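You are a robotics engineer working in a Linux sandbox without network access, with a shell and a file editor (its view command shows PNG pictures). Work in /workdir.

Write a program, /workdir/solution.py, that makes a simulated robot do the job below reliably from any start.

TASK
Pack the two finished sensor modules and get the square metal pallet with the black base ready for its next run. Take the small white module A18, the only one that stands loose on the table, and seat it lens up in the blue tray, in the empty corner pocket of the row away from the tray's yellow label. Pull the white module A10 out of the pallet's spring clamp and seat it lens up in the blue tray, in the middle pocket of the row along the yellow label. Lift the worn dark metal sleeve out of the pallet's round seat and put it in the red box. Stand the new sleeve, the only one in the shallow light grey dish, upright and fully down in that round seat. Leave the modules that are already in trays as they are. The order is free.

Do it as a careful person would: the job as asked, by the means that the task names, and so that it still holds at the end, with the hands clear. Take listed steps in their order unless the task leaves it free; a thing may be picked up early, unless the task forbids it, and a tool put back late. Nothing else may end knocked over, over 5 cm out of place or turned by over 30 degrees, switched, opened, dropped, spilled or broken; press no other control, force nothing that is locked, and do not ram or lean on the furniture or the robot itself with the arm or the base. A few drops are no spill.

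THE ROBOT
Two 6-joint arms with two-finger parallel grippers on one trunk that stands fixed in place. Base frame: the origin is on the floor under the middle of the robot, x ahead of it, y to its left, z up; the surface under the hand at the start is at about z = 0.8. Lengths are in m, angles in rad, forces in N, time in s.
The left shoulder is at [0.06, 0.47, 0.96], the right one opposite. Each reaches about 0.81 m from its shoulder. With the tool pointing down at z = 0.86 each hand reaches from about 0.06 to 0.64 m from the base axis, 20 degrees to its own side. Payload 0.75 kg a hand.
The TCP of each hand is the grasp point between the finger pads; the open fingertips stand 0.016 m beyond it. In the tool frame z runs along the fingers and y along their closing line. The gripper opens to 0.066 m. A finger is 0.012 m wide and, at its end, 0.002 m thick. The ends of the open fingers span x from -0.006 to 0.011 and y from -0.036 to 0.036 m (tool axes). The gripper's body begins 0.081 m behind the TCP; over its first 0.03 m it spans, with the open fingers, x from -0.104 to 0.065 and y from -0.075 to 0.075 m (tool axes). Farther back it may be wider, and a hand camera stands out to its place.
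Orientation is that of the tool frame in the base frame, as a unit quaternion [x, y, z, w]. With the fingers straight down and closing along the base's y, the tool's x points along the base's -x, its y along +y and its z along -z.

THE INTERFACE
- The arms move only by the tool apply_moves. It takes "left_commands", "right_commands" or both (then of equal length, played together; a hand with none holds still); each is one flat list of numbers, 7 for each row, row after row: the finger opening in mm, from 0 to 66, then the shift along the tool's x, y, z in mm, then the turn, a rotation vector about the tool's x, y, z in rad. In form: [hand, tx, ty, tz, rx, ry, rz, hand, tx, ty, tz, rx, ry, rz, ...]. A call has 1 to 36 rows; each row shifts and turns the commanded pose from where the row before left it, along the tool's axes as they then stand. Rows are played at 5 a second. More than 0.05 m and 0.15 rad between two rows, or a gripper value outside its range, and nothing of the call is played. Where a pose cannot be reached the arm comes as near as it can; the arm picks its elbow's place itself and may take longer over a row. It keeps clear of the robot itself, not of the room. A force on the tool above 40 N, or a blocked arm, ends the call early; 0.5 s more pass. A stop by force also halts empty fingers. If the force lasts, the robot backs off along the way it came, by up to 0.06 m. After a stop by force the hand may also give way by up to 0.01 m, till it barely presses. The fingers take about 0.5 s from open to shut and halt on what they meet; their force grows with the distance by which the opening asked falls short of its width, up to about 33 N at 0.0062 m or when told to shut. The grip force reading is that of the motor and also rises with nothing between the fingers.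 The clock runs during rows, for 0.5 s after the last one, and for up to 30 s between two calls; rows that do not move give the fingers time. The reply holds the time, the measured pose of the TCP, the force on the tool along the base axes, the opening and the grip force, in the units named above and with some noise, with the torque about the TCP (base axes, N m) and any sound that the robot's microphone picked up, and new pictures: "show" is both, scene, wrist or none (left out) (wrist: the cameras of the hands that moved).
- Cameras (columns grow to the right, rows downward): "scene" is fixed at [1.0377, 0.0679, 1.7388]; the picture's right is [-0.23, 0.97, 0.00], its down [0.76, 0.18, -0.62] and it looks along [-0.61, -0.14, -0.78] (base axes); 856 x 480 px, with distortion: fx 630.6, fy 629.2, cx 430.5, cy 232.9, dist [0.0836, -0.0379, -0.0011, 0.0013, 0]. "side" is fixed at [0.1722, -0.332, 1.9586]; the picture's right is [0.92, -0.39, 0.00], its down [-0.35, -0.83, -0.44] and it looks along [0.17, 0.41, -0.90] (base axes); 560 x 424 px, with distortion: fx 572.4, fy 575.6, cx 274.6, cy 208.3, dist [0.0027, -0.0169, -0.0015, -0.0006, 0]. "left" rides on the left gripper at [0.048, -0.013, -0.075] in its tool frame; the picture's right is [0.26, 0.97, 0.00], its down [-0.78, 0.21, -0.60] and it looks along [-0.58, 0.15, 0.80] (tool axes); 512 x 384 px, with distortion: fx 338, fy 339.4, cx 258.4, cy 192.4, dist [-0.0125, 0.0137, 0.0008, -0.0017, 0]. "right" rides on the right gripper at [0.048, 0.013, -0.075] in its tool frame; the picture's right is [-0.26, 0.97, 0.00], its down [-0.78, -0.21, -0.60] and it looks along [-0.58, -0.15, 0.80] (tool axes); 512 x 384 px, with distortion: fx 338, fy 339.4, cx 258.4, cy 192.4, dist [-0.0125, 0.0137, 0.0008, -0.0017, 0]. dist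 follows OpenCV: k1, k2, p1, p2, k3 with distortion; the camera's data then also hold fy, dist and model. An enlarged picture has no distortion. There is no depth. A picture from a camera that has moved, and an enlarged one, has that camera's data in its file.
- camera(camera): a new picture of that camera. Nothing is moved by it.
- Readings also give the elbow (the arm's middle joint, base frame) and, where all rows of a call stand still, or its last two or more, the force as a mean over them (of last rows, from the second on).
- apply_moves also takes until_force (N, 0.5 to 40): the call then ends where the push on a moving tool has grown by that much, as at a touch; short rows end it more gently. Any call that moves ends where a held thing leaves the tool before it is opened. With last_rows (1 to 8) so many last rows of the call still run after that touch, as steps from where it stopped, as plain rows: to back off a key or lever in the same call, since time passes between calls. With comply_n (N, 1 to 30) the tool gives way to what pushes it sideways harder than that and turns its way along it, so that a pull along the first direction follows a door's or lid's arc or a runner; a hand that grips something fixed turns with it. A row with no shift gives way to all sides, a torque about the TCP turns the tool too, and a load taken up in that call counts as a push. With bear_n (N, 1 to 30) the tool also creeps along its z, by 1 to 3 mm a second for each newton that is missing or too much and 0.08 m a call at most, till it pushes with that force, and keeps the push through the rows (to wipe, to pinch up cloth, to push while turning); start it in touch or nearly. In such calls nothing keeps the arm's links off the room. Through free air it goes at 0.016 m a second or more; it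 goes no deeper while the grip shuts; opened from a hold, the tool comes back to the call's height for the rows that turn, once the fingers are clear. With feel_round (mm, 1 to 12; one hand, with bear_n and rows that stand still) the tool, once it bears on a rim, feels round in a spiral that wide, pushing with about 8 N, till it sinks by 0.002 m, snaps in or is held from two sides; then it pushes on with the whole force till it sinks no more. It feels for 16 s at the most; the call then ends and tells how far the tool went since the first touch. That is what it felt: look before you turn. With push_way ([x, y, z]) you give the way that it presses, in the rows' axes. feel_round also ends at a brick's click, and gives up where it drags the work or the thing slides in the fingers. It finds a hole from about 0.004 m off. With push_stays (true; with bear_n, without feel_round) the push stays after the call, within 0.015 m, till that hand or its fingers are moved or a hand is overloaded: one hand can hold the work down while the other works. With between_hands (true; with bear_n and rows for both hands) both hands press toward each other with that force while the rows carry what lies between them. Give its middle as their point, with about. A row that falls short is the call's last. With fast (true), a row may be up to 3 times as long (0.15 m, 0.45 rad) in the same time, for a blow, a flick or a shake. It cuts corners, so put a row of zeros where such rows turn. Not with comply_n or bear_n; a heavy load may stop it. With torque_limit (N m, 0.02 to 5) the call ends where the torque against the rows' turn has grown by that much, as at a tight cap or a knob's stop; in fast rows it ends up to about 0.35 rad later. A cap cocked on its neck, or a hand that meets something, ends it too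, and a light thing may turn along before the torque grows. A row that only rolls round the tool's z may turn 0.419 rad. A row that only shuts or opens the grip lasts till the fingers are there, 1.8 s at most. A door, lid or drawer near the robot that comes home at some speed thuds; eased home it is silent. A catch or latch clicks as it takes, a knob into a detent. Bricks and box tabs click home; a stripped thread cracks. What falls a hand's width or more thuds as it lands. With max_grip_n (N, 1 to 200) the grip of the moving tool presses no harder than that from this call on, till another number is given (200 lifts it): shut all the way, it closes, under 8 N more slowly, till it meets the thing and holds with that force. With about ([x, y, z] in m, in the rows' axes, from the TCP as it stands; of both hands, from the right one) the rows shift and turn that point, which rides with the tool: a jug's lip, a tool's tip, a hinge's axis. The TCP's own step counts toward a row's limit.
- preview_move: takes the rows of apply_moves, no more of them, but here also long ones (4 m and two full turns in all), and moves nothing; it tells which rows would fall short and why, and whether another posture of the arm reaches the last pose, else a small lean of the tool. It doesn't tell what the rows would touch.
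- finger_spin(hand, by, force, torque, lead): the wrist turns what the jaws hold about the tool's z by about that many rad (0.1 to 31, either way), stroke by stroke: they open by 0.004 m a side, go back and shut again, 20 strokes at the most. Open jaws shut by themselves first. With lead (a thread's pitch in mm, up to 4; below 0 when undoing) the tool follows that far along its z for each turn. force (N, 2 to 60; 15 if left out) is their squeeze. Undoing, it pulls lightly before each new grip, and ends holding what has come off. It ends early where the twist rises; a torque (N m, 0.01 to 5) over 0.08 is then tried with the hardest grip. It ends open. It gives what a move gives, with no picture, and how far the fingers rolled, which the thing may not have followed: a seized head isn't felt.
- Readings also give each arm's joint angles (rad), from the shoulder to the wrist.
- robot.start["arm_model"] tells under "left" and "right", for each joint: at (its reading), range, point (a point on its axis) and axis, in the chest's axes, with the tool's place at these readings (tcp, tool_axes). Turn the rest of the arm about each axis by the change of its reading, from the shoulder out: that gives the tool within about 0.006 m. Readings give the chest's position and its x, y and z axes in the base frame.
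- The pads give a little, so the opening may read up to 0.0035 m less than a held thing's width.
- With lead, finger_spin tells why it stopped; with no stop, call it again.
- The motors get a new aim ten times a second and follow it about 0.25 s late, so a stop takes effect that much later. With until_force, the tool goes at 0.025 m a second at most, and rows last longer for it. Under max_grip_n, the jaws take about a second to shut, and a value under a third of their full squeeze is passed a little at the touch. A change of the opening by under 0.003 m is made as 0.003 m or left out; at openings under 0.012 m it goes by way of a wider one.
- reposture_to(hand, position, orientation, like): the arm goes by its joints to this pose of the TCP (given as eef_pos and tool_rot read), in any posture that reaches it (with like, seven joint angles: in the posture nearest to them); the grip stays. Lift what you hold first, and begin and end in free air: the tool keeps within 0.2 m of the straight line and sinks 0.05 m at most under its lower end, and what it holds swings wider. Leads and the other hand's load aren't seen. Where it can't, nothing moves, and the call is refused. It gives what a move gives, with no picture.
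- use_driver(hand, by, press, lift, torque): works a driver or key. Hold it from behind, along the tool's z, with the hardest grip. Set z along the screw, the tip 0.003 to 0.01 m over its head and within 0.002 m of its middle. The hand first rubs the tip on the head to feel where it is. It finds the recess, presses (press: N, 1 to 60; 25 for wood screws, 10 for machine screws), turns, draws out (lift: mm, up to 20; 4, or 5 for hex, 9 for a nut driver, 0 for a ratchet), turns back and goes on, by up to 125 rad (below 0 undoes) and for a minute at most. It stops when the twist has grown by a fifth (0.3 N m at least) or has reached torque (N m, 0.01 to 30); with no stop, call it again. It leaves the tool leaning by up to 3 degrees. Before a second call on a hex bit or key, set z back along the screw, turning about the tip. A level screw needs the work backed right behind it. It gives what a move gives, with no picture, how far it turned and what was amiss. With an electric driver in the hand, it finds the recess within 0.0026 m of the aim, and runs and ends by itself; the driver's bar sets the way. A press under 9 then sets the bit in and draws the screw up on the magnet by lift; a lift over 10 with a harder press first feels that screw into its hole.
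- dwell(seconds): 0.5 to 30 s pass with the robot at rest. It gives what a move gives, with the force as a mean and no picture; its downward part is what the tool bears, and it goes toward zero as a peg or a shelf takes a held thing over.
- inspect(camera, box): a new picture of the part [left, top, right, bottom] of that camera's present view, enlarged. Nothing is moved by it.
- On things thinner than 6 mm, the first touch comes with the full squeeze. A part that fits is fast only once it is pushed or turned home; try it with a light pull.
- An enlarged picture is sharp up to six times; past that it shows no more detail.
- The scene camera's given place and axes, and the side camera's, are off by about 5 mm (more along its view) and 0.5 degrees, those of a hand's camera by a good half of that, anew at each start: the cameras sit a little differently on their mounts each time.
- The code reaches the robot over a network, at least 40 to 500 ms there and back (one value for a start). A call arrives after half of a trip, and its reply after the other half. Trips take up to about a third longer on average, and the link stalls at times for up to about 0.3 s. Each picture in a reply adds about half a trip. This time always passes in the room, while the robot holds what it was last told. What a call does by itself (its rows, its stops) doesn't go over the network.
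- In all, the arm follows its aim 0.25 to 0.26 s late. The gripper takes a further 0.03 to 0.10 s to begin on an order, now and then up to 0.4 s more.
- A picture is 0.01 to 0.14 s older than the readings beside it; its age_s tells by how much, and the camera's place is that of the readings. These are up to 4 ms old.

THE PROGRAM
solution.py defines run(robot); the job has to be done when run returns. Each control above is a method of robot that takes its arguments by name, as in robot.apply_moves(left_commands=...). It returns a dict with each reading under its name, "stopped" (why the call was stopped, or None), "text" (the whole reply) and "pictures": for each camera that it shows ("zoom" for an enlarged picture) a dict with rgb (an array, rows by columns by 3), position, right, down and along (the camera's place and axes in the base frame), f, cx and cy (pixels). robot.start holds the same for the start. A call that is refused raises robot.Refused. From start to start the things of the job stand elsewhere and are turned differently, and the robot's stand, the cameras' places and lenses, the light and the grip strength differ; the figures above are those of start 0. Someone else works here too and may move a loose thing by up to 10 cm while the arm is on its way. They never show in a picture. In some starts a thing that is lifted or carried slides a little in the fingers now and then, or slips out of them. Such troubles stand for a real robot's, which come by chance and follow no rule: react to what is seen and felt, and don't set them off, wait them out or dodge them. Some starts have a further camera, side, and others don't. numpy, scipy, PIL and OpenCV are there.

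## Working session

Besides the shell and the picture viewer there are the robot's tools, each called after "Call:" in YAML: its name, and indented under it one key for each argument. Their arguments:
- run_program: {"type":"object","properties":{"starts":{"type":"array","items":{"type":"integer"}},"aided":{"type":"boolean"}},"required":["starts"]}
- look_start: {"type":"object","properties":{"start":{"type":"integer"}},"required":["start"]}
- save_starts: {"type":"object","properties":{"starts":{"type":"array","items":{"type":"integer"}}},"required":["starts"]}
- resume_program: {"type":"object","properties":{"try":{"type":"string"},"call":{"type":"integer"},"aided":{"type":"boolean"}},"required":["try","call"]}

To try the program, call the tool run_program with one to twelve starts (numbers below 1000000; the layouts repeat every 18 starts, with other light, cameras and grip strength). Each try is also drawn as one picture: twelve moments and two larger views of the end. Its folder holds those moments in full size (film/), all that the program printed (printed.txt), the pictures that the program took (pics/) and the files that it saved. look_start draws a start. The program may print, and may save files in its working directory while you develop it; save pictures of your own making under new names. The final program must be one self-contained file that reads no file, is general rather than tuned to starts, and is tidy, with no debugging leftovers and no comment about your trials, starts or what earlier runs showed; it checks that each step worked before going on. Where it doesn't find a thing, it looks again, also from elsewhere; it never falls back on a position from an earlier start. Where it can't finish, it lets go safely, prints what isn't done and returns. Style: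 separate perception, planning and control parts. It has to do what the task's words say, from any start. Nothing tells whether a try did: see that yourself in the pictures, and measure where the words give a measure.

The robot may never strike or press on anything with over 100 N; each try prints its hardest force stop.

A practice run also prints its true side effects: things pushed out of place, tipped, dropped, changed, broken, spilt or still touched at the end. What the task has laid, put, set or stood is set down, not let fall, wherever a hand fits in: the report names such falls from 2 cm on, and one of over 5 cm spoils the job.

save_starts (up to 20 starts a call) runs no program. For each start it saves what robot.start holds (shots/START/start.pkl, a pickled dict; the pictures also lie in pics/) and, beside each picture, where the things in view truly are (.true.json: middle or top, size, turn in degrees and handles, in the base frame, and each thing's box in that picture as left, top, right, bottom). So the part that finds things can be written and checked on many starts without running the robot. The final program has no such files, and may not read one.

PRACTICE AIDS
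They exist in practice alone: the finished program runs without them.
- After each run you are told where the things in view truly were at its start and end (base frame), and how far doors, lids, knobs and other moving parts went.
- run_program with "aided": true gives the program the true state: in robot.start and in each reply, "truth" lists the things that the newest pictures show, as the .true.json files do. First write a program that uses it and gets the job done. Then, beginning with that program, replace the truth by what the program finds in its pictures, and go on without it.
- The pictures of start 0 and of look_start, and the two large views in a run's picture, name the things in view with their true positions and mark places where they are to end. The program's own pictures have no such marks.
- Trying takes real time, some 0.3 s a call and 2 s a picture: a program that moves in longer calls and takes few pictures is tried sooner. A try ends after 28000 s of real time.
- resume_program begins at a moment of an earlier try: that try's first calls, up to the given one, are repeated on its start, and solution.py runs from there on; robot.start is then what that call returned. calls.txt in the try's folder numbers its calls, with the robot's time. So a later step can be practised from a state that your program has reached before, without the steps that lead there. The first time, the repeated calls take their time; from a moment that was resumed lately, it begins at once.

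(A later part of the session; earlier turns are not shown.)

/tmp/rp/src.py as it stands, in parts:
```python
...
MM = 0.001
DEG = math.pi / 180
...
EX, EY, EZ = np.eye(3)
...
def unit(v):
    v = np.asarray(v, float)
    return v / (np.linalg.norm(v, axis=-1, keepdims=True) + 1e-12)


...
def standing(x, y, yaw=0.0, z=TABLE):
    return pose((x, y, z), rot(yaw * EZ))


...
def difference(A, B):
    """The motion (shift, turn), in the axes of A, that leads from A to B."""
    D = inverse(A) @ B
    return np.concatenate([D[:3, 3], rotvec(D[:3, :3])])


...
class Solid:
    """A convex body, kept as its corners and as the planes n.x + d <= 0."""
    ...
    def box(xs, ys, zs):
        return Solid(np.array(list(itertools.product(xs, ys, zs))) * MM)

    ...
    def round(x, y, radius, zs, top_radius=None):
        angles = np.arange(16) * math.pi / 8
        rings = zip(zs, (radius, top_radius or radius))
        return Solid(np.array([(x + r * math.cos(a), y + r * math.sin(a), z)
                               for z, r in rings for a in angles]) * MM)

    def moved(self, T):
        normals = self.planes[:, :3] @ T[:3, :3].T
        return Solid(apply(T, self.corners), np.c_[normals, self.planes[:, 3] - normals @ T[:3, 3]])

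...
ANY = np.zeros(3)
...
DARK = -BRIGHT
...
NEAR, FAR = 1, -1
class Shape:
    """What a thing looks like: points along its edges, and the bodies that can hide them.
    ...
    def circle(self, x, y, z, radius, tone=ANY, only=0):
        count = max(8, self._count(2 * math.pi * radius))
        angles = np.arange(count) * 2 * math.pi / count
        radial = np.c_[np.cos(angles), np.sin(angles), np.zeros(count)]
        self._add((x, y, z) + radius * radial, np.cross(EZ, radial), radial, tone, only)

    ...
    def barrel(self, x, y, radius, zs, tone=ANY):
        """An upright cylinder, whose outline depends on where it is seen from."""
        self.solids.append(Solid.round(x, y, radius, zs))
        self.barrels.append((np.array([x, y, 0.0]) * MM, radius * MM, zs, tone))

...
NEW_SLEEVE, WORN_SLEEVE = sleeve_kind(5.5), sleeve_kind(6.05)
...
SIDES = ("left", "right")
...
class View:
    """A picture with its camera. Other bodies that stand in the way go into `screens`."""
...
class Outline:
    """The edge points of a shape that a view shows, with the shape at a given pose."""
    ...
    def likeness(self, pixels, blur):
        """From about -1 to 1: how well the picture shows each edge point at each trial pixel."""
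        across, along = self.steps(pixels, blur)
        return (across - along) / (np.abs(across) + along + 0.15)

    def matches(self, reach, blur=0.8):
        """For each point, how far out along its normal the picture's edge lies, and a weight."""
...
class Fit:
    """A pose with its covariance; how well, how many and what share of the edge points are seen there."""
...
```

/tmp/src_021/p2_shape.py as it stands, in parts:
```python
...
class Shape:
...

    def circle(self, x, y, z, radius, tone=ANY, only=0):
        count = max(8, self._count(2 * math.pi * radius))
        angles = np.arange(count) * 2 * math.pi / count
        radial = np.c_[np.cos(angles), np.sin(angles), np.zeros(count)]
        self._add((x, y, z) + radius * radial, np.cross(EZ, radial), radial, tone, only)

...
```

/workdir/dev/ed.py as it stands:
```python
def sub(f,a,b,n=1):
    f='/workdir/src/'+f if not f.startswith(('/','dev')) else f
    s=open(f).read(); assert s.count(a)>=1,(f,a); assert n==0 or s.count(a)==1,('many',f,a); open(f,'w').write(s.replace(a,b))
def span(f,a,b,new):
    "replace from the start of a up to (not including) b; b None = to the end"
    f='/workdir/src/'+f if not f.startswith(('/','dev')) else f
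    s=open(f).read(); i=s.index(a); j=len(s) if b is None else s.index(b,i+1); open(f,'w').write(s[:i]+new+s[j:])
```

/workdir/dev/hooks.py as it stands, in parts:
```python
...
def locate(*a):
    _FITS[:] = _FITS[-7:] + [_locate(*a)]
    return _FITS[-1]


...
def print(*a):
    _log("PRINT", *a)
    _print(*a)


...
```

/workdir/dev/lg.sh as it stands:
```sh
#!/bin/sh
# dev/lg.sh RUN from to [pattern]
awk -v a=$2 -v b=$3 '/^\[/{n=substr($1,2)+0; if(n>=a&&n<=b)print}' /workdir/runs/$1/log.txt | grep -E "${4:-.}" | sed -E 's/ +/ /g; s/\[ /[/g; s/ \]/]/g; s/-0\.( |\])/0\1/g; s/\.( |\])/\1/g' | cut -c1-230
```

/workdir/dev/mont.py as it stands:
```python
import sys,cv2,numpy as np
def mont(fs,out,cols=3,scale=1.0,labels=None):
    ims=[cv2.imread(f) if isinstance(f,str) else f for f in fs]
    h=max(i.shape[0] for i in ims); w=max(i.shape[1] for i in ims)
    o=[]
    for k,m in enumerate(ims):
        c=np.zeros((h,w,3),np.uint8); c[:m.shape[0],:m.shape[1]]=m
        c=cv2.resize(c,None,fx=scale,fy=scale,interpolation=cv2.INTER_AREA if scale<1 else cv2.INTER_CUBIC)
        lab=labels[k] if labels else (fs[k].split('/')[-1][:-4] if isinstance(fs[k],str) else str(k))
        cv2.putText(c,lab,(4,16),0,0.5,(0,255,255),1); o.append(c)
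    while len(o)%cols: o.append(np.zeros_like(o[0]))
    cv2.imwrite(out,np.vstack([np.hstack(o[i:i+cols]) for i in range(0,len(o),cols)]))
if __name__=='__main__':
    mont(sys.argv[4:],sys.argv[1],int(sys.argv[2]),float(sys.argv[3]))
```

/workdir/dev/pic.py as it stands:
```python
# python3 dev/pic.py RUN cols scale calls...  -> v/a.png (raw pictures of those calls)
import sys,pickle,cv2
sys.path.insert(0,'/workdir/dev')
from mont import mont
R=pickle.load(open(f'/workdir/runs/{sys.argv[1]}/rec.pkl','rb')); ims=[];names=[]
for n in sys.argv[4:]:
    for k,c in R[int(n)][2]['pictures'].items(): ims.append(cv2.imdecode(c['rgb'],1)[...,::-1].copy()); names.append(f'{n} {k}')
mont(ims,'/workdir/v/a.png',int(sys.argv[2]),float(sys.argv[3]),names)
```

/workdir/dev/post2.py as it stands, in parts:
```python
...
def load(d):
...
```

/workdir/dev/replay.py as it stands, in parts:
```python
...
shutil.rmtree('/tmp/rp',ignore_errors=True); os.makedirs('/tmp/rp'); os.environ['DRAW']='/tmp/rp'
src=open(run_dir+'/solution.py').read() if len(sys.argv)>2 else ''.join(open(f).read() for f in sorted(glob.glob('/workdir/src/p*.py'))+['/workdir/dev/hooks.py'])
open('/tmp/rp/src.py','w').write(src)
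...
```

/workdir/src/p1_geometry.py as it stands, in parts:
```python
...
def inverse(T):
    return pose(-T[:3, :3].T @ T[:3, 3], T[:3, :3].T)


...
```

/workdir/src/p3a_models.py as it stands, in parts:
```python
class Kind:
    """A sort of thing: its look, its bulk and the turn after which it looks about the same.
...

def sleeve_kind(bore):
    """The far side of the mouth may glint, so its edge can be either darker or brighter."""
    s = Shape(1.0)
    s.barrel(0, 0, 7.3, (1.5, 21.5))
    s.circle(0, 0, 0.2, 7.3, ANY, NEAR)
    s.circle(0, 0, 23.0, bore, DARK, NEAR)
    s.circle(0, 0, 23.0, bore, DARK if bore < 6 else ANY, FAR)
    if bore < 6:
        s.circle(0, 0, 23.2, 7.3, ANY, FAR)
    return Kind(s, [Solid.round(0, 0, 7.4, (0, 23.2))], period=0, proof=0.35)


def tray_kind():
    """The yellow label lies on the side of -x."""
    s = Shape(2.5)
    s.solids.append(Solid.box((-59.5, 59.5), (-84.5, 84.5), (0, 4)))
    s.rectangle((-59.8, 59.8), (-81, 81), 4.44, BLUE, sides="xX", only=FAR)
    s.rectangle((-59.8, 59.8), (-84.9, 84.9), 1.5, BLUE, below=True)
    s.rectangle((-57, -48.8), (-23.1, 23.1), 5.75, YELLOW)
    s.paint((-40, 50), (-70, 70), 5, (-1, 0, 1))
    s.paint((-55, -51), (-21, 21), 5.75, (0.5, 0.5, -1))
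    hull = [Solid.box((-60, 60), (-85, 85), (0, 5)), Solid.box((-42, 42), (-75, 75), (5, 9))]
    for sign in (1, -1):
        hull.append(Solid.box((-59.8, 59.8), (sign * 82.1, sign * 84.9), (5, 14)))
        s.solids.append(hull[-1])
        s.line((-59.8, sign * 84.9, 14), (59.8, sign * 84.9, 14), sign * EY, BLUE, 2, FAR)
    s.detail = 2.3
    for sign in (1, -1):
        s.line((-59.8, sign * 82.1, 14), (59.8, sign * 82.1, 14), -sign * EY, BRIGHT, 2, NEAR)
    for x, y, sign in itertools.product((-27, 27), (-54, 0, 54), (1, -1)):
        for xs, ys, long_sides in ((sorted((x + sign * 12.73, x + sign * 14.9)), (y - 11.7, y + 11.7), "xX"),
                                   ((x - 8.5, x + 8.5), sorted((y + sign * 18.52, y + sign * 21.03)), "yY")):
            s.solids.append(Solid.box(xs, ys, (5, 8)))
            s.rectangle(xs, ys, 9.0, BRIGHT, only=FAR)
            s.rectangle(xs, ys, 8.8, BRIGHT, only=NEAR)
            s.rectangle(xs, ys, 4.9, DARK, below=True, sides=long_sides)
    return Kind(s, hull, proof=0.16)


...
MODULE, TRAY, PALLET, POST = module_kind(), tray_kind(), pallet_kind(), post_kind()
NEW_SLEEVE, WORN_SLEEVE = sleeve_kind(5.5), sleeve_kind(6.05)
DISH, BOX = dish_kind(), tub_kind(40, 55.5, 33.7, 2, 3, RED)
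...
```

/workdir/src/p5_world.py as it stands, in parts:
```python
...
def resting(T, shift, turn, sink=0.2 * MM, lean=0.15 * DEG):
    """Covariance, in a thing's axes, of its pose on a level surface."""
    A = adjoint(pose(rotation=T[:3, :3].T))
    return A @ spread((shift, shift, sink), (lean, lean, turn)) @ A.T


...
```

View /workdir/v/a.png

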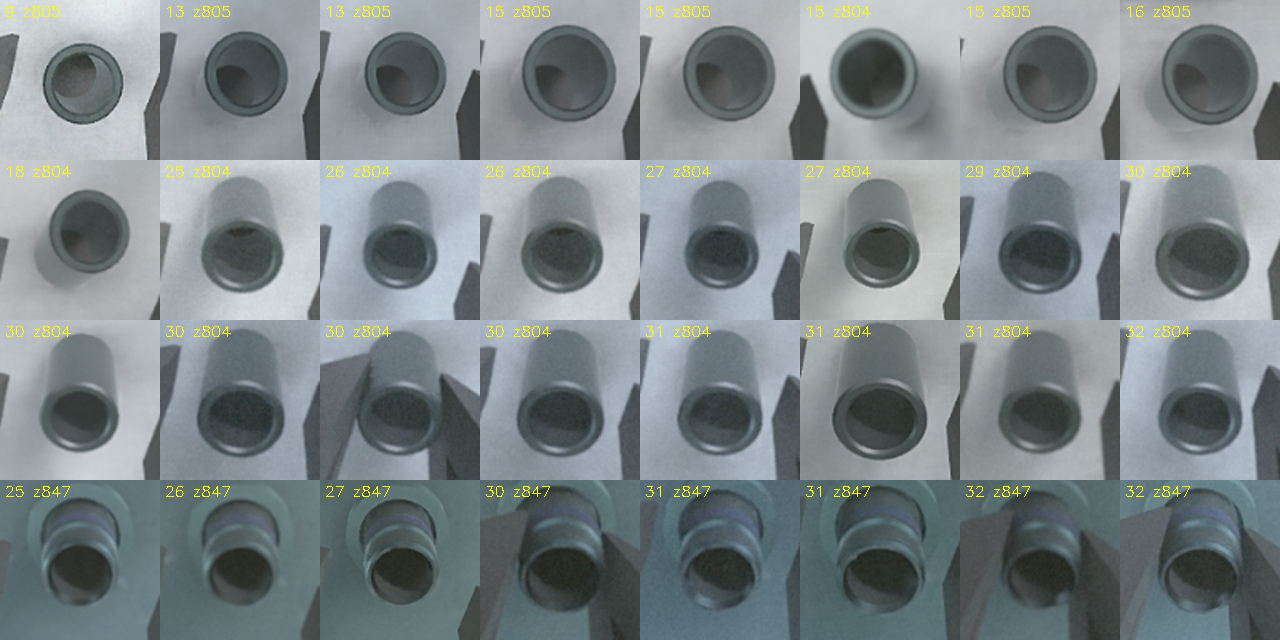

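```bash
cd /workdir; grep -n "class Solid" -A48 src/p1_geometry.py; cat > dev/ax3.py <<'E'
import sys,glob,pickle,cv2,numpy as np,math,itertools
G={}; exec(''.join(open(f).read() for f in sorted(glob.glob('/workdir/src/p*.py'))),G); globals().update(G)
S=[]
for d in sorted(glob.glob('/workdir/runs/02[67]_start*')):
    O=[o for o in pickle.load(open(d+'/obs.pkl','rb')) if o[1]=='new' and o[5]>0.2]
    R=pickle.load(open(d+'/rec.pkl','rb'))
    for n,name,cam,P,rel,sc,scr in O:
        if n>180 and d.endswith('122'): continue
        eye=inverse(rel)[:3,3]; ang=math.degrees(math.atan2(np.linalg.norm(eye[:2]),eye[2]-0.023))
        c=R[n][2]['pictures'].get(cam) or R[n][2]['pictures'].get('zoom')
        if c: S.append((d[-12:],n,cam,ang,eye[2],c,rel,P,scr,sc))
pickle.dump(S,open('/tmp/ax3.pkl','wb')); print(len(S))
E
python3 dev/ax3.py
```

```text
100:class Solid:
101-    """A convex body, kept as its corners and as the planes n.x + d <= 0."""
102-
103-    def __init__(self, corners, planes=None):
104-        self.corners = np.asarray(corners, float)
105-        if planes is None:
106-            planes = ConvexHull(self.corners).equations
107-            planes = planes[np.unique(planes.round(5) + 0.0, axis=0, return_index=True)[1]]
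108-        self.planes = planes
109-
110-    @staticmethod
111-    def box(xs, ys, zs):
112-        return Solid(np.array(list(itertools.product(xs, ys, zs))) * MM)
113-
114-    @staticmethod
115-    def round(x, y, radius, zs, top_radius=None):
116-        angles = np.arange(16) * math.pi / 8
117-        rings = zip(zs, (radius, top_radius or radius))
118-        return Solid(np.array([(x + r * math.cos(a), y + r * math.sin(a), z)
119-                               for z, r in rings for a in angles]) * MM)
120-
121-    def moved(self, T):
122-        normals = self.planes[:, :3] @ T[:3, :3].T
123-        return Solid(apply(T, self.corners), np.c_[normals, self.planes[:, 3] - normals @ T[:3, 3]])
124-
125-    def distance(self, points):
126-        """Distance of points from the body (a lower bound near its edges; below 0 inside)."""
127-        return (points @ self.planes[:, :3].T + self.planes[:, 3]).max(axis=-1)
128-
129-    def hides(self, eye, points, grown):
130-        """Which lines of sight from the eye to the points pass through the body."""
131-        at_eye = self.planes[:, :3] @ eye + self.planes[:, 3] - grown
132-        at_points = points @ self.planes[:, :3].T + self.planes[:, 3] - grown
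133-        slope = at_points - at_eye
134-        crossing = -at_eye / np.where(np.abs(slope) < 1e-12, 1e-12, slope)
135-        enters = np.where(slope < 0, crossing, 0).max(axis=1)
136-        leaves = np.where(slope >= 0, crossing, 1).min(axis=1)
137-        return np.maximum(enters, 0) < np.minimum(leaves, 1)
236
```

```bash
cd /workdir; cat > dev/ax4.py <<'E'
import sys,glob,pickle,cv2,numpy as np,math,itertools
G={}; exec(''.join(open(f).read() for f in sorted(glob.glob('/workdir/src/p*.py'))),G); globals().update(G)
S=pickle.load(open('/tmp/ax3.pkl','rb'))
def make(droop=0.45,foot=True,rin=5.5,rf=5.5,rout=7.3):
    s=Shape(1.0)
    s.barrel(0,0,7.3,(1.5,21.5))
    s.circle(0,0,0.2,7.3,ANY,NEAR)
    s.circle(0,0,23.0,rin,DARK)
    n=len(s.rows); s.circle(0,0,23.2,rout,ANY,FAR); s.rows[n:,6:9]=unit(s.rows[n:,6:9]-droop*EZ); s.tag=[(n,len(s.rows))]
    if foot:
        s.circle(0,0,0,rf)
        s.solids=[Solid.box((4.9,7.2),(-1.5,1.5),(3,22)).moved(standing(0,0,a,0)) for a in np.arange(12)*30*DEG]
    return s
shapes={'old':NEW_SLEEVE.shape,'rim':make(foot=False),'rim+foot':make(),'rim.3':make(0.3)}
res={k:[] for k in shapes}; off=[]
for d,n,cam,ang,z,c,rel,P,scr,sc in S:
    v=View(dict(c,rgb=cv2.imdecode(c['rgb'],1))); v.pose=P; v.screens=[Solid(np.zeros((1,3)),p) for p in scr]; T=P@rel
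    for k,s in shapes.items():
        f=locate(v,s,Fit(T,resting(T,0.6*MM,DEG,0.5*MM,0.5*DEG)))
        res[k].append((cam in SIDES,ang,f.score,f.count,np.linalg.norm(difference(T,f.pose)[:2])*1000))
        if k=='rim+foot' and cam in SIDES and ang<24:
            o=Outline(v,s,f.pose); m,w=o.matches(1.2); r=np.linalg.norm(o.rows[:,:2],axis=1)*1000; zz=o.rows[:,2]*1000
            lk=o.likeness(o.pixels[:,None],1.0)[:,0]
            mm=m*o.depth/v.focal[0]*1000
            for tag,sel in (('foot',(zz<0.1)),('in',(zz>22.9)&(r<6)),('out',(zz>22.9)&(r>6))):
                if sel.sum()>3: off.append((tag,ang,(mm*w)[sel].sum()/w[sel].sum(),lk[sel].mean(),sel.sum()))
for k,r in res.items():
    r=np.array(r); print(k)
    for tag,sel in [('far',r[:,0]==0)]+[(f'{a}-{b}',(r[:,0]==1)&(r[:,1]>=a)&(r[:,1]<b)) for a,b in((0,15),(15,22),(22,32),(32,45),(45,90))]:
        print('  ',tag,sel.sum(),'score min %.2f med %.2f n %.0f shift med %.2f max %.2f'%(r[sel,2].min(),np.median(r[sel,2]),np.median(r[sel,3]),np.median(r[sel,4]),r[sel,4].max()))
for tag in('foot','in','out'):
    a=np.array([o[1:] for o in off if o[0]==tag]); print(tag,len(a),np.median(a,axis=0).round(2),a.std(axis=0).round(2))
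E
python3 dev/ax4.py
```

```text
old
   far 47 score min 0.60 med 0.75 n 95 shift med 0.03 max 0.10
   0-15 16 score min 0.20 med 0.58 n 48 shift med 0.07 max 0.31
   15-22 46 score min 0.56 med 0.71 n 67 shift med 0.08 max 0.22
   22-32 53 score min 0.50 med 0.66 n 111 shift med 0.07 max 0.29
   32-45 30 score min 0.45 med 0.72 n 113 shift med 0.08 max 0.24
   45-90 44 score min 0.53 med 0.74 n 115 shift med 0.05 max 0.15
rim
   far 47 score min 0.57 med 0.72 n 108 shift med 0.03 max 0.15
   0-15 16 score min 0.25 med 0.56 n 84 shift med 0.20 max 2.92
   15-22 46 score min 0.48 med 0.68 n 97 shift med 0.09 max 0.23
   22-32 53 score min 0.48 med 0.65 n 128 shift med 0.07 max 0.28
   32-45 30 score min 0.43 med 0.72 n 125 shift med 0.07 max 0.21
   45-90 44 score min 0.53 med 0.74 n 121 shift med 0.06 max 0.15
rim+foot
   far 47 score min 0.57 med 0.71 n 109 shift med 0.03 max 0.15
   0-15 16 score min 0.28 med 0.53 n 94 shift med 0.20 max 3.10
   15-22 46 score min 0.46 med 0.64 n 108 shift med 0.09 max 0.23
   22-32 53 score min 0.48 med 0.63 n 129 shift med 0.08 max 0.31
   32-45 30 score min 0.43 med 0.67 n 131 shift med 0.07 max 0.21
   45-90 44 score min 0.53 med 0.67 n 135 shift med 0.06 max 0.17
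rim.3
   far 47 score min 0.58 med 0.71 n 103 shift med 0.04 max 0.16
   0-15 16 score min 0.28 med 0.53 n 94 shift med 0.20 max 3.10
   15-22 46 score min 0.46 med 0.65 n 97 shift med 0.07 max 0.23
   22-32 53 score min 0.49 med 0.63 n 125 shift med 0.07 max 0.31
   32-45 30 score min 0.44 med 0.67 n 128 shift med 0.08 max 0.22
   45-90 44 score min 0.54 med 0.68 n 133 shift med 0.06 max 0.16
foot 58 [17.41  0.07  0.35 11.  ] [4.61 0.1  0.2  2.07]
in 69 [18.65 -0.    0.63 35.  ] [4.49 0.18 0.28 1.57]
out 69 [1.865e+01 4.000e-02 7.300e-01 4.600e+01] [4.49 0.08 0.13 3.13]
```

```bash
cd /workdir; python3 - <<'E'
import sys
sys.path.insert(0,'/workdir/dev')
from ed import *
sub('p1_geometry.py','''    def moved(self, T):''','''    @staticmethod
    def ring(radii, zs):
        """The pieces of a tube's wall about the z axis."""
        piece = Solid(np.array([(r * math.cos(a), r * math.sin(a), z)
                                for r, a, z in itertools.product(radii, (-25 * DEG, 25 * DEG), zs)]) * MM)
        return [piece.moved(standing(0, 0, turn, 0)) for turn in np.arange(8) * 45 * DEG]

    def moved(self, T):''')
sub('p2_shape.py','''    def circle(self, x, y, z, radius, tone=ANY, only=0):
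''','''    def circle(self, x, y, z, radius, tone=ANY, only=0, droop=0.0):
        """A level circle; with droop, more of it counts as facing away from an eye above it."""
''')
sub('p2_shape.py','np.cross(EZ, radial), radial, tone, only)','np.cross(EZ, radial), radial - droop * EZ, tone, only)')
span('p3a_models.py','def sleeve_kind(bore):','def tray_kind','''def sleeve_kind(worn):
    """The far side of the worn sleeve's mouth may glint. The new one's lower opening shows through its mouth."""
    s = Shape(1.0)
    s.barrel(0, 0, 7.3, (1.5, 21.5))
    s.circle(0, 0, 0.2, 7.3, ANY, NEAR)
    if worn:
        s.circle(0, 0, 23.0, 6.05, DARK, NEAR)
        s.circle(0, 0, 23.0, 6.05, ANY, FAR)
    else:
        s.circle(0, 0, 23.0, 5.5, DARK)
        s.circle(0, 0, 23.2, 7.3, ANY, FAR, droop=0.4)
        s.circle(0, 0, 0, 5.55)
        s.solids = Solid.ring((6, 7.3), (0, 22.8))
    return Kind(s, [Solid.round(0, 0, 7.4, (0, 23.2))], period=0, proof=0.35)


''')
sub('p3a_models.py','sleeve_kind(5.5), sleeve_kind(6.05)','sleeve_kind(worn=False), sleeve_kind(worn=True)')
E
sed -i "s/^shapes=.*/shapes={'rim+foot':NEW_SLEEVE.shape}/" dev/ax4.py; python3 dev/ax4.py; ./build.sh dev;  timeout 550 python3 dev/replay.py 027_start122 2>&1 | tail -1; grep -E "obs le new|HOLD|held new|CAUGHT" /tmp/rp/log.txt | sed -E 's/ +/ /g; s/\[ /[/g; s/ \]/]/g; s/-0\.( |\])/0\1/g; s/\.( |\])/\1/g' | sed -n 1,34p
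```

```text
rim+foot
   far 47 score min 0.58 med 0.72 n 107 shift med 0.04 max 0.16
   0-15 16 score min 0.29 med 0.52 n 102 shift med 0.23 max 3.10
   15-22 46 score min 0.46 med 0.64 n 106 shift med 0.08 max 0.22
   22-32 53 score min 0.48 med 0.64 n 126 shift med 0.07 max 0.30
   32-45 30 score min 0.44 med 0.72 n 124 shift med 0.07 max 0.22
   45-90 44 score min 0.53 med 0.74 n 121 shift med 0.06 max 0.15
foot 58 [17.41  0.04  0.3  12.  ] [4.61 0.11 0.19 3.56]
in 69 [18.65 -0.    0.63 35.  ] [4.49 0.18 0.28 1.57]
out 69 [1.865e+01 4.000e-02 7.600e-01 4.600e+01] [4.49 0.08 0.14 3.75]

[21] HOLD worn n 48 mid [3.1 0.1 15.9] axis [-5.1 0 -57.1]
[38] HOLD A10 n 134 mid [2.3 -0.3 15.5] axis [36.9 0.1 -43.8]
[68] HOLD A18 n 132 mid [-1 -0.4 11.1] axis [28.4 -0.6 -49.7]
[85] HOLD A18 n 134 mid [3.5 -0.1 11.9] axis [19.6 0 -53.8]
[97] obs le new sc 0.66 n 106 sh 1.00 sd 0.8 chi 2 inn [-0.9 -0.1 0.2 0.2 -0.1 0] 
[98] obs le new sc 0.62 n 100 sh 1.00 sd 0.5 chi 1 inn [-0.2 0 0.4 0.1 0 0] 
[99] obs le new sc 0.63 n 99 sh 1.00 sd 0.5 chi 1 inn [-0.1 0.1 0.4 0.1 0 0] 
[100] obs le new sc 0.43 n 101 sh 1.00 sd 0.6 chi 1 inn [0 0.1 0.4 0.1 0 0] 
[101] obs le new sc 0.42 n 101 sh 1.00 sd 0.6 chi 1 inn [0.1 0.1 0.4 0 0 0] 
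[102] obs le new sc 0.43 n 100 sh 1.00 sd 0.6 chi 1 inn [0.1 0.1 0.4 0 0 0] 
[103] obs le new sc 0.42 n 102 sh 1.00 sd 0.6 chi 0 inn [0.1 0.1 0.2 0 0 0] 
[104] obs le new sc 0.42 n 101 sh 1.00 sd 0.6 chi 0 inn [0.1 0.1 0.2 0 -0.1 0] 
[105] obs le new sc 0.28 n 98 sh 0.97 sd 1.3 chi 0 inn [0.2 0.3 0 0 0 0] 
[105] HOLD new n 85 mid [2.4 -0.3 16.8] axis [24.1 0.1 -52]
[106] held new still 0.51 slid 0.55 [0 0 0.3 -0.3 0.1 0] true [176 44 2] tilt 0
[107] held new still 0.62 slid 0.64 [0 0 0.3 -0.3 0 0] true [0 1 51] tilt 1
[108] held new still 0.61 slid 0.62 [0.1 0.2 0.1 0.3 -0.2 0] true [-2 -5 26] tilt 1
[109] held new still 0.55 slid 0.55 [0 0 0.1 -0.2 0 0] true [-1 -3 18] tilt 1
[110] held new still 0.52 slid 0.53 [-0.2 0 0.1 -0.2 0.4 0] true [-2 -2 16] tilt 1
[111] held new still 0.57 slid 0.57 [-0.1 0 0 0 0.1 0] true [0 -4 18] tilt 1
[112] held new still 0.55 slid 0.55 [-0.1 0 0.1 -0.3 0 0] true [-1 -3 17] tilt 1
[113] held new still 0.57 slid 0.57 [-0.1 0 0.1 -0.1 0.3 0] true [1 -4 16] tilt 1
[114] held new still 0.54 slid 0.57 [-0.3 0 0.2 -0.2 0.8 0] true [2 -5 15] tilt 0
[117] held new still 0.57 slid 0.60 [-0.3 0 0.1 -0.1 0.8 0] true [0 -3 20] tilt 1
[121] held new still 0.54 slid 0.57 [-0.4 0.1 0.1 0 1 0] true [1 -4 16] tilt 0
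```

```bash
cd /workdir; grep -E "PRINT" runs/027_start107/log.txt runs/027_start125/log.txt; awk '/HOLD new/{f=1} f' runs/027_start125/log.txt | grep -E "held new|PRINT|PLAN|HOLD|LETGO" | sed -E 's/ +/ /g; s/\[ /[/g; s/ \]/]/g; s/-0\.( |\])/0\1/g; s/\.( |\])/\1/g' | head -50;  dev/lg.sh 027_start107 15 24 "obs .. worn|PRINT|PLAN|TRUTH|move"
```

```text
runs/027_start107/log.txt:[23] PRINT worn does not sit between the fingers as planned
runs/027_start107/log.txt:[82] PRINT new is not where it was
runs/027_start125/log.txt:[139] PRINT new does not go down into its place
[106] HOLD new n 50 mid [-0.9 -0.3 18.4] axis [33 0.2 -46.8]
[107] held new still 0.36 slid 0.37 [0 0.1 0.4 0 0 0] true [174 42 3] tilt 0
[107] PLAN new left w 14 tilt 35 r 0.0 to pallet [464.2 42 847.3] yaw -60
[108] held new still 0.43 slid 0.43 [-0.1 0.1 0.1 0 0 0] true [0 1 48] tilt 1
[109] held new still 0.43 slid 0.44 [-0.2 0.3 0.3 0.4 0.3 0] true [1 2 26] tilt 1
[110] held new still 0.43 slid 0.43 [-0.1 0.1 0.2 -0.1 0 0] true [1 -1 27] tilt 1
[111] held new still 0.67 slid 0.68 [-0.1 0.1 -0.4 0.4 0.4 0] true [3 0 16] tilt 1
[112] held new still 0.64 slid 0.67 [-1.1 1.1 -0.3 3.2 2.9 0] true [-1 1 17] tilt 1
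[113] held new still 0.59 slid 0.57 [0.5 -0.6 0.1 -1.8 -1.5 0] true [-1 -3 19] tilt 1
[114] held new still 0.67 slid 0.67 [-0.1 0.1 -0.3 0.3 0.4 0] true [-3 -1 18] tilt 1
[115] held new still 0.51 slid 0.53 [0.2 -0.2 0.5 -1.1 -0.8 0] true [-1 -2 21] tilt 1
[116] held new still 0.61 slid 0.61 [-0.1 0.2 0 0.2 0.3 0] true [0 0 18] tilt 1
[117] held new still 0.65 slid 0.65 [-0.1 0.1 -0.1 0.2 0.3 0] true [2 -2 17] tilt 1
[118] held new still 0.64 slid 0.65 [-0.1 0.1 -0.4 0.5 0.5 0] true [2 -3 15] tilt 1
[119] held new still 0.42 slid 0.42 [0 0 0.2 -0.2 -0.1 0] true [1 0 28] tilt 1
[120] held new still 0.48 slid 0.49 [-1 1.1 0.1 2.8 2.6 0] true [1 0 20] tilt 1
[121] held new still 0.52 slid 0.53 [0 0.1 0.4 -0.3 -0.1 0] true [0 -1 19] tilt 1
[122] held new still 0.62 slid 0.66 [-1.2 1.3 -0.1 3.5 3.3 0] true [0 0 18] tilt 1
[123] held new still 0.54 slid 0.54 [-0.1 0.1 0.2 -0.1 0 0] true [-1 0 20] tilt 1
[124] held new still 0.61 slid 0.61 [-0.1 0.1 0.2 -0.1 0.1 0] true [0 -1 18] tilt 1
[125] held new still 0.65 slid 0.66 [-0.1 0 -0.3 0.2 0.3 0] true [2 -2 16] tilt 1
[126] held new still 0.64 slid 0.65 [-0.1 0 -0.4 0.1 0.2 0] true [2 -2 16] tilt 1
[127] held new still 0.43 slid 0.43 [0 0 0.1 -0.2 -0.1 0] true [3 -2 32] tilt 1
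[128] held new still 0.42 slid 0.43 [0 0 0.1 -0.4 -0.2 0] true [1 -2 31] tilt 1
[129] held new still 0.50 slid 0.51 [1 -1.1 0.5 -3.4 -2.9 0] true [3 -2 20] tilt 1
[130] held new still 0.54 slid 0.56 [0.1 0 0.6 -0.7 -0.4 0] true [1 -2 20] tilt 1
[131] held new still 0.51 slid 0.53 [1.2 -1.3 0.6 -4.1 -3.4 0] true [1 -2 20] tilt 1
[132] held new still 0.54 slid 0.55 [0.8 -0.8 0.5 -2.7 -2.3 0] true [0 -2 20] tilt 1
[133] held new still 0.67 slid 0.67 [0 0 -0.3 0 0 0] true [1 -2 16] tilt 2
[134] held new still 0.62 slid 0.62 [0 -0.1 -0.3 0 0 0] true [2 -3 16] tilt 2
[135] held new still 0.44 slid 0.44 [0 0 0.2 -0.4 -0.2 0] true [2 -3 28] tilt 2
[136] held new still 0.47 slid 0.51 [1.1 -1.1 0.6 -3.6 -3 0] true [1 -2 21] tilt 2
[137] held new still 0.52 slid 0.53 [0.7 -0.6 0.7 -2.5 -2 0] true [1 -2 20] tilt 2
[138] held new still 0.64 slid 0.64 [0 0 -0.3 0 0 0] true [2 -4 16] tilt 2
[139] held new still 0.62 slid 0.62 [-0.1 0 -0.2 0.1 0.1 0] true [2 -5 16] tilt 2
[139] PRINT new does not go down into its place
[140] PLAN new left w 14 tilt 35 r 0.0 to pallet [464.8 40.1 848] yaw 44
[142] held new still 0.35 slid 0.41 [-0.1 0.1 0.2 -0.6 -0.3 0] SLID true [2 -1 51] tilt 3
[143] held new still 0.44 slid 0.45 [0 0 0.2 -0.5 -0.1 0] true [0 0 27] tilt 0
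[144] held new still 0.51 slid 0.55 [1.2 -1.3 -0.3 -3.6 -3.1 0] true [0 1 17] tilt 0
[145] held new still 0.62 slid 0.63 [0.1 -0.1 0 -0.5 -0.1 0] true [1 0 12] tilt 0
[146] LETGO new settled 0.60 askew 0.62 [-0.5 0.4 -1.1 -0.6 1.7 0] [-0.5 2 0 2.8 1.4 0] true [1 0 11] tilt 0
[15] move l t=80 rows 31 open 28.1 F [-5.2 6.5 -1.4]
[15] obs le worn sc 0.50 n 74 sh 0.79 sd 1.6 chi 0 inn [0.1 -0.2 -0.1 0 0 0] 
[16] move l t=84 rows 9 open 28.1 F [-10.1 11.3 -2]
[16] obs le worn sc 0.49 n 74 sh 0.80 sd 0.7 chi 0 inn [0.1 0.2 0 0 0 0] 
[17] move l t=88 rows 10 open 28.1 F [4.5 -4.8 3.4]
[17] obs le worn sc 0.54 n 76 sh 0.80 sd 0.7 chi 0 inn [0 0.1 0.1 0 0 0] 
[18] move l t=91 rows 8 open 28.1 F [2.6 -3.4 2.1]
[18] obs le worn sc 0.68 n 76 sh 0.80 sd 0.7 chi 0 inn [-0.2 0.1 0.2 0 0 0] 
[19] move l t=95 rows 11 open 28.1 F [-5.5 5.4 -0.7]
[19] obs le worn sc 0.67 n 76 sh 0.80 sd 0.7 chi 0 inn [0 0.1 0.2 0 0.1 0] 
[20] move l t=99 rows 11 open 28.1 F [-12.3 13.2 -3.4]
[20] obs le worn sc 0.66 n 76 sh 0.80 sd 0.7 chi 0 inn [-0.1 0.1 0.2 0 0 0] 
[21] move l t=103 rows 12 open 28.1 F [-6 6.7 -3.4]
[21] obs le worn sc 0.65 n 76 sh 0.80 sd 0.6 chi 0 inn [0 0 0.1 0 0.1 0] 
[22] move l t=107 rows 11 open 28.1 F [-12.5 13.7 -3.1]
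[22] obs le worn sc 0.64 n 76 sh 0.80 sd 0.6 chi 0 inn [0 0.1 0 0 0.1 0] 
[23] move l t=109 rows 2 open 13.4 F [0.8 -0.7 0.7]
[23] obs le worn sc 0.49 n 20 sh 0.21 sd 1.4 chi 0 inn [0 0 0 0 0 0] UNSEEN
[23] PRINT worn does not sit between the fingers as planned
[24] move l t=112 rows 2 open 22.4 F [2.2 -2.7 1]
```

```bash
cd /workdir; dev/lg.sh 027_start125 107 139 "obs le pallet|STEER|bend" | cut -c1-150 | head -70; python3 dev/pic.py 027_start125 3 0.8 116 117 126 138 144 145
```

```text
[107] bend 0.61 dq [0 -44 -33 16 76 -23] miss [-0.3 -6.7 8.7 0.7 -5.2 0.5] mm [0.4 -0.2 -1.6]
[108] bend 0.91 dq [-67 -247 302 -428 370 1095] miss [0.4 -5.6 3.1 -1.8 4 -0.7] mm [1.1 -0.5 -2.3]
[108] obs le pallet sc 0.65 n 228 sh 0.32 sd 5.1 chi 1 inn [1.2 0.3 0.1 0.4 -0.2 -0.3] 
[109] bend 0.93 dq [-2 26 23 -6 -36 32] miss [-1.8 -2.4 0.2 -4 -1.2 1.1] mm [0.6 1.4 -1.7]
[109] obs le pallet sc 0.60 n 175 sh 0.25 sd 1.1 chi 5 inn [0.6 -1.2 1 -0.1 -0.3 0.1] 
[110] bend 0.93 dq [-4 -5 1 -2 -6 -1] miss [0.9 -6.1 6.9 -2.1 -2.5 -2.8] mm [0.3 -0.7 -1.5]
[110] obs le pallet sc 0.60 n 178 sh 0.25 sd 0.9 chi 1 inn [0.2 0.2 0.2 -0.2 -0.1 0.2] 
[110] STEER 2 miss [0.2 -1 -1.7]
[111] bend 0.95 dq [2 2 27 -14 -27 17] miss [-2.5 -10 8.6 -1.7 -0.6 2.9] mm [2.2 0.5 -3.1]
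[111] obs le pallet sc 0.57 n 168 sh 0.24 sd 1.0 chi 1 inn [-0.2 -0.4 -0.1 0.1 0 -0.1] 
[112] bend 0.94 dq [-4 -9 6 0 0 2] miss [-0.4 2.9 -12.8 -0.2 7.7 -7.2] mm [-0.9 1.4 -2.4]
[112] obs le pallet sc 0.57 n 169 sh 0.24 sd 1.0 chi 1 inn [-0.1 0.1 -0.4 0.1 0 -0.1] 
[113] bend 0.94 dq [-1 5 -16 2 10 -9] miss [6.5 -1 3.3 -4.4 4.5 9.3] mm [-1 -2.8 0.1]
[113] obs le pallet sc 0.59 n 174 sh 0.25 sd 1.0 chi 1 inn [0 0.5 0.1 -0.1 0 0.1] 
[114] bend 0.95 dq [8 -4 9 -7 2 12] miss [5.2 5.9 -12 -4.6 7.1 2.8] mm [-2.8 -0.5 -0.9]
[114] obs le pallet sc 0.57 n 165 sh 0.23 sd 1.0 chi 1 inn [0.3 -0.5 0.2 0 0 0] 
[115] bend 0.94 dq [5 7 -15 -4 8 2] miss [3.5 4.1 -1 0.4 2.4 0] mm [-1 -1.7 2.1]
[115] obs le pallet sc 0.58 n 176 sh 0.25 sd 0.9 chi 1 inn [-0.1 0.2 -0.2 -0.2 0 0.1] 
[116] bend 0.95 dq [5 2 5 -4 -2 4] miss [1.6 1.7 -3.3 -2.4 3.3 1.8] mm [-0.5 -0.1 -0.3]
[116] obs le pallet sc 0.58 n 171 sh 0.24 sd 0.9 chi 1 inn [0.1 -0.3 0.1 0.1 0 -0.1] 
[116] STEER 6 miss [-0.5 0.3 -0.5]
[117] bend 0.95 dq [1 13 0 -5 -8 11] miss [0.8 4.5 10.5 -5 -7.3 7.8] mm [1.1 -1 5.4]
[117] obs le pallet sc 0.56 n 168 sh 0.24 sd 0.9 chi 0 inn [0 0 0 0 0 0] 
[118] bend 0.95 dq [1 8 11 -6 -9 11] miss [-0.8 4.1 8 7.8 -1.1 -0.5] mm [1.7 -2 5.7]
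[118] obs le pallet sc 0.56 n 167 sh 0.24 sd 0.9 chi 0 inn [0.1 0 0 0 0 -0.1] 
[119] bend 0.93 dq [-1 -19 -15 22 37 -31] miss [-0.6 2.8 -4.2 -3 5.4 3.3] mm [0.7 0.8 0]
[119] obs le pallet sc 0.61 n 179 sh 0.25 sd 1.1 chi 0 inn [0.2 -0.3 0.2 0.1 -0.1 0.1] 
[119] STEER 1 miss [0.8 1.1 -0.3]
[120] bend 0.94 dq [-2 14 6 -8 -14 16] miss [-0.5 5.4 -4.3 -3.6 2 1.9] mm [0.2 0.9 1.3]
[120] obs le pallet sc 0.57 n 173 sh 0.24 sd 1.0 chi 0 inn [0 0 0.1 0.2 0 -0.2] 
[121] bend 0.93 dq [-2 7 -10 1 6 -1] miss [0.4 5.3 -8.4 -1.3 4.9 -2.7] mm [-0.6 0.7 0.2]
[121] obs le pallet sc 0.59 n 171 sh 0.24 sd 0.9 chi 0 inn [0 0.1 -0.1 0.2 0 0] 
[122] bend 0.93 dq [-1 6 -11 3 6 -6] miss [-0.2 1.3 -5.5 -2.3 2.3 3.7] mm [-0.4 1 -1.3]
[122] obs le pallet sc 0.58 n 170 sh 0.24 sd 0.9 chi 0 inn [0 -0.1 0 0.1 0 -0.1] 
[123] bend 0.93 dq [-1 2 -8 -1 4 2] miss [0.8 8.4 -14.6 1.4 5.8 -5.5] mm [-1.9 0.9 0.3]
[123] obs le pallet sc 0.58 n 171 sh 0.24 sd 0.9 chi 0 inn [-0.1 0 -0.2 0 0 0.1] 
[124] bend 0.93 dq [1 8 -14 2 6 -7] miss [0.3 -0.9 -1 -1.9 1.1 0.2] mm [-0.1 0.2 -1]
[124] obs le pallet sc 0.54 n 172 sh 0.24 sd 0.9 chi 0 inn [0 -0.1 0 0.2 0 -0.1] 
[124] STEER 5 miss [-0.1 0.6 -1.1]
[125] bend 0.93 dq [-1 11 0 -3 -8 8] miss [-1.4 5.1 -0.7 5.3 4.6 -4.5] mm [1.4 -0.6 3.3]
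[125] obs le pallet sc 0.58 n 165 sh 0.23 sd 0.9 chi 0 inn [0.1 0.2 0 0.1 0 -0.1] 
[126] bend 0.93 dq [-2 10 -3 7 5 -3] miss [-1.6 9.8 -3.4 6.8 4.6 -2.6] mm [1.1 -0.5 5.3]
[126] obs le pallet sc 0.58 n 166 sh 0.24 sd 0.6 chi 1 inn [0.1 0.1 0.1 0.2 0 -0.2] 
[127] bend 0.90 dq [-3 -11 -32 25 46 -35] miss [-0.8 -0.8 11.1 -3 -3.2 2.4] mm [2.1 -0.5 2.8]
[127] obs le pallet sc 0.62 n 179 sh 0.25 sd 1.1 chi 0 inn [0.1 -0.1 0.4 -0.1 0 -0.1] 
[128] bend 0.90 dq [0 -1 10 -4 -2 4] miss [-0.8 1.3 2.5 1 -2.2 -2.6] mm [0.4 -0.1 1.7]
[128] obs le pallet sc 0.60 n 182 sh 0.26 sd 0.9 chi 0 inn [0.2 -0.1 0.1 0.1 0 0] 
[128] STEER 2 miss [0.4 0.1 1.5]
[129] bend 0.91 dq [-2 12 14 -3 -21 10] miss [-3.1 -4 6.9 4.2 -0.8 -2.1] mm [2.1 -0.1 0.4]
[129] obs le pallet sc 0.58 n 171 sh 0.24 sd 1.0 chi 1 inn [-0.1 0.1 -0.1 0.2 0 -0.1] 
[130] bend 0.91 dq [-4 -2 1 9 4 -6] miss [-1.2 -1.1 1.4 -0.1 1.6 -3.6] mm [1 0.3 -0.2]
[130] obs le pallet sc 0.59 n 168 sh 0.24 sd 0.9 chi 0 inn [0 0.1 0 0.2 0 -0.1] 
[131] bend 0.90 dq [-2 1 -3 3 5 -5] miss [-2.2 1.4 -2.6 3.2 3.8 -5.3] mm [1 0.5 0.3]
[131] obs le pallet sc 0.60 n 168 sh 0.24 sd 0.6 chi 0 inn [0.1 0.2 0 0.1 0 -0.1] 
[132] bend 0.90 dq [-3 3 -7 6 7 -7] miss [-0.7 1 -3 2.8 -0.7 -8.8] mm [-0.6 0.3 -0.1]
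[132] obs le pallet sc 0.55 n 170 sh 0.24 sd 0.9 chi 0 inn [0.1 0 0.1 0.1 0 -0.1] 
[132] STEER 4 miss [-0.7 0.5 -0.2]
[133] bend 0.90 dq [-1 12 0 1 -11 0] miss [-1.3 7.1 -3.4 -0.8 1.4 0] mm [0.6 0.7 2.9]
[133] obs le pallet sc 0.55 n 163 sh 0.23 sd 0.9 chi 0 inn [0 0.1 0 0.1 0 0] 
[134] bend 0.90 dq [-2 10 -3 0 -1 2] miss [-1.5 6.4 2 3.7 0.7 -0.3] mm [1.4 -0.5 4.8]
[134] obs le pallet sc 0.58 n 166 sh 0.24 sd 0.9 chi 0 inn [0.1 0 0 0 0 0] 
[135] bend 0.87 dq [-1 -13 -26 17 41 -30] miss [-0.5 -6.4 7 2.3 -0.8 0.3] mm [1 -0.8 -1.2]
[135] obs le pallet sc 0.57 n 179 sh 0.25 sd 1.1 chi 0 inn [0.1 -0.2 0.4 -0.1 -0.1 0] 
[135] STEER 1 miss [0.8 -0.7 -1.6]
[136] bend 0.89 dq [-1 3 22 -4 -21 16] miss [-0.2 2.8 -2.2 -2.6 1.7 5] mm [0.3 0.5 0.6]
[136] obs le pallet sc 0.56 n 173 sh 0.24 sd 1.0 chi 0 inn [0 0.1 -0.1 0.1 0 0] 
[137] bend 0.89 dq [0 3 -3 -1 3 5] miss [-0.1 -1.4 2.6 -1.5 -4.8 -0.4] mm [-0.3 0.3 -0.2]
[137] obs le pallet sc 0.53 n 172 sh 0.24 sd 0.9 chi 0 inn [-0.2 -0.1 -0.1 0.1 0 0] 
[137] STEER 2 miss [-0.2 0.5 -0.1]
[138] bend 0.89 dq [-1 8 10 -4 -18 8] miss [-1 0 6.9 2.9 -4.4 -0.6] mm [0.8 -0.7 2.5]
```

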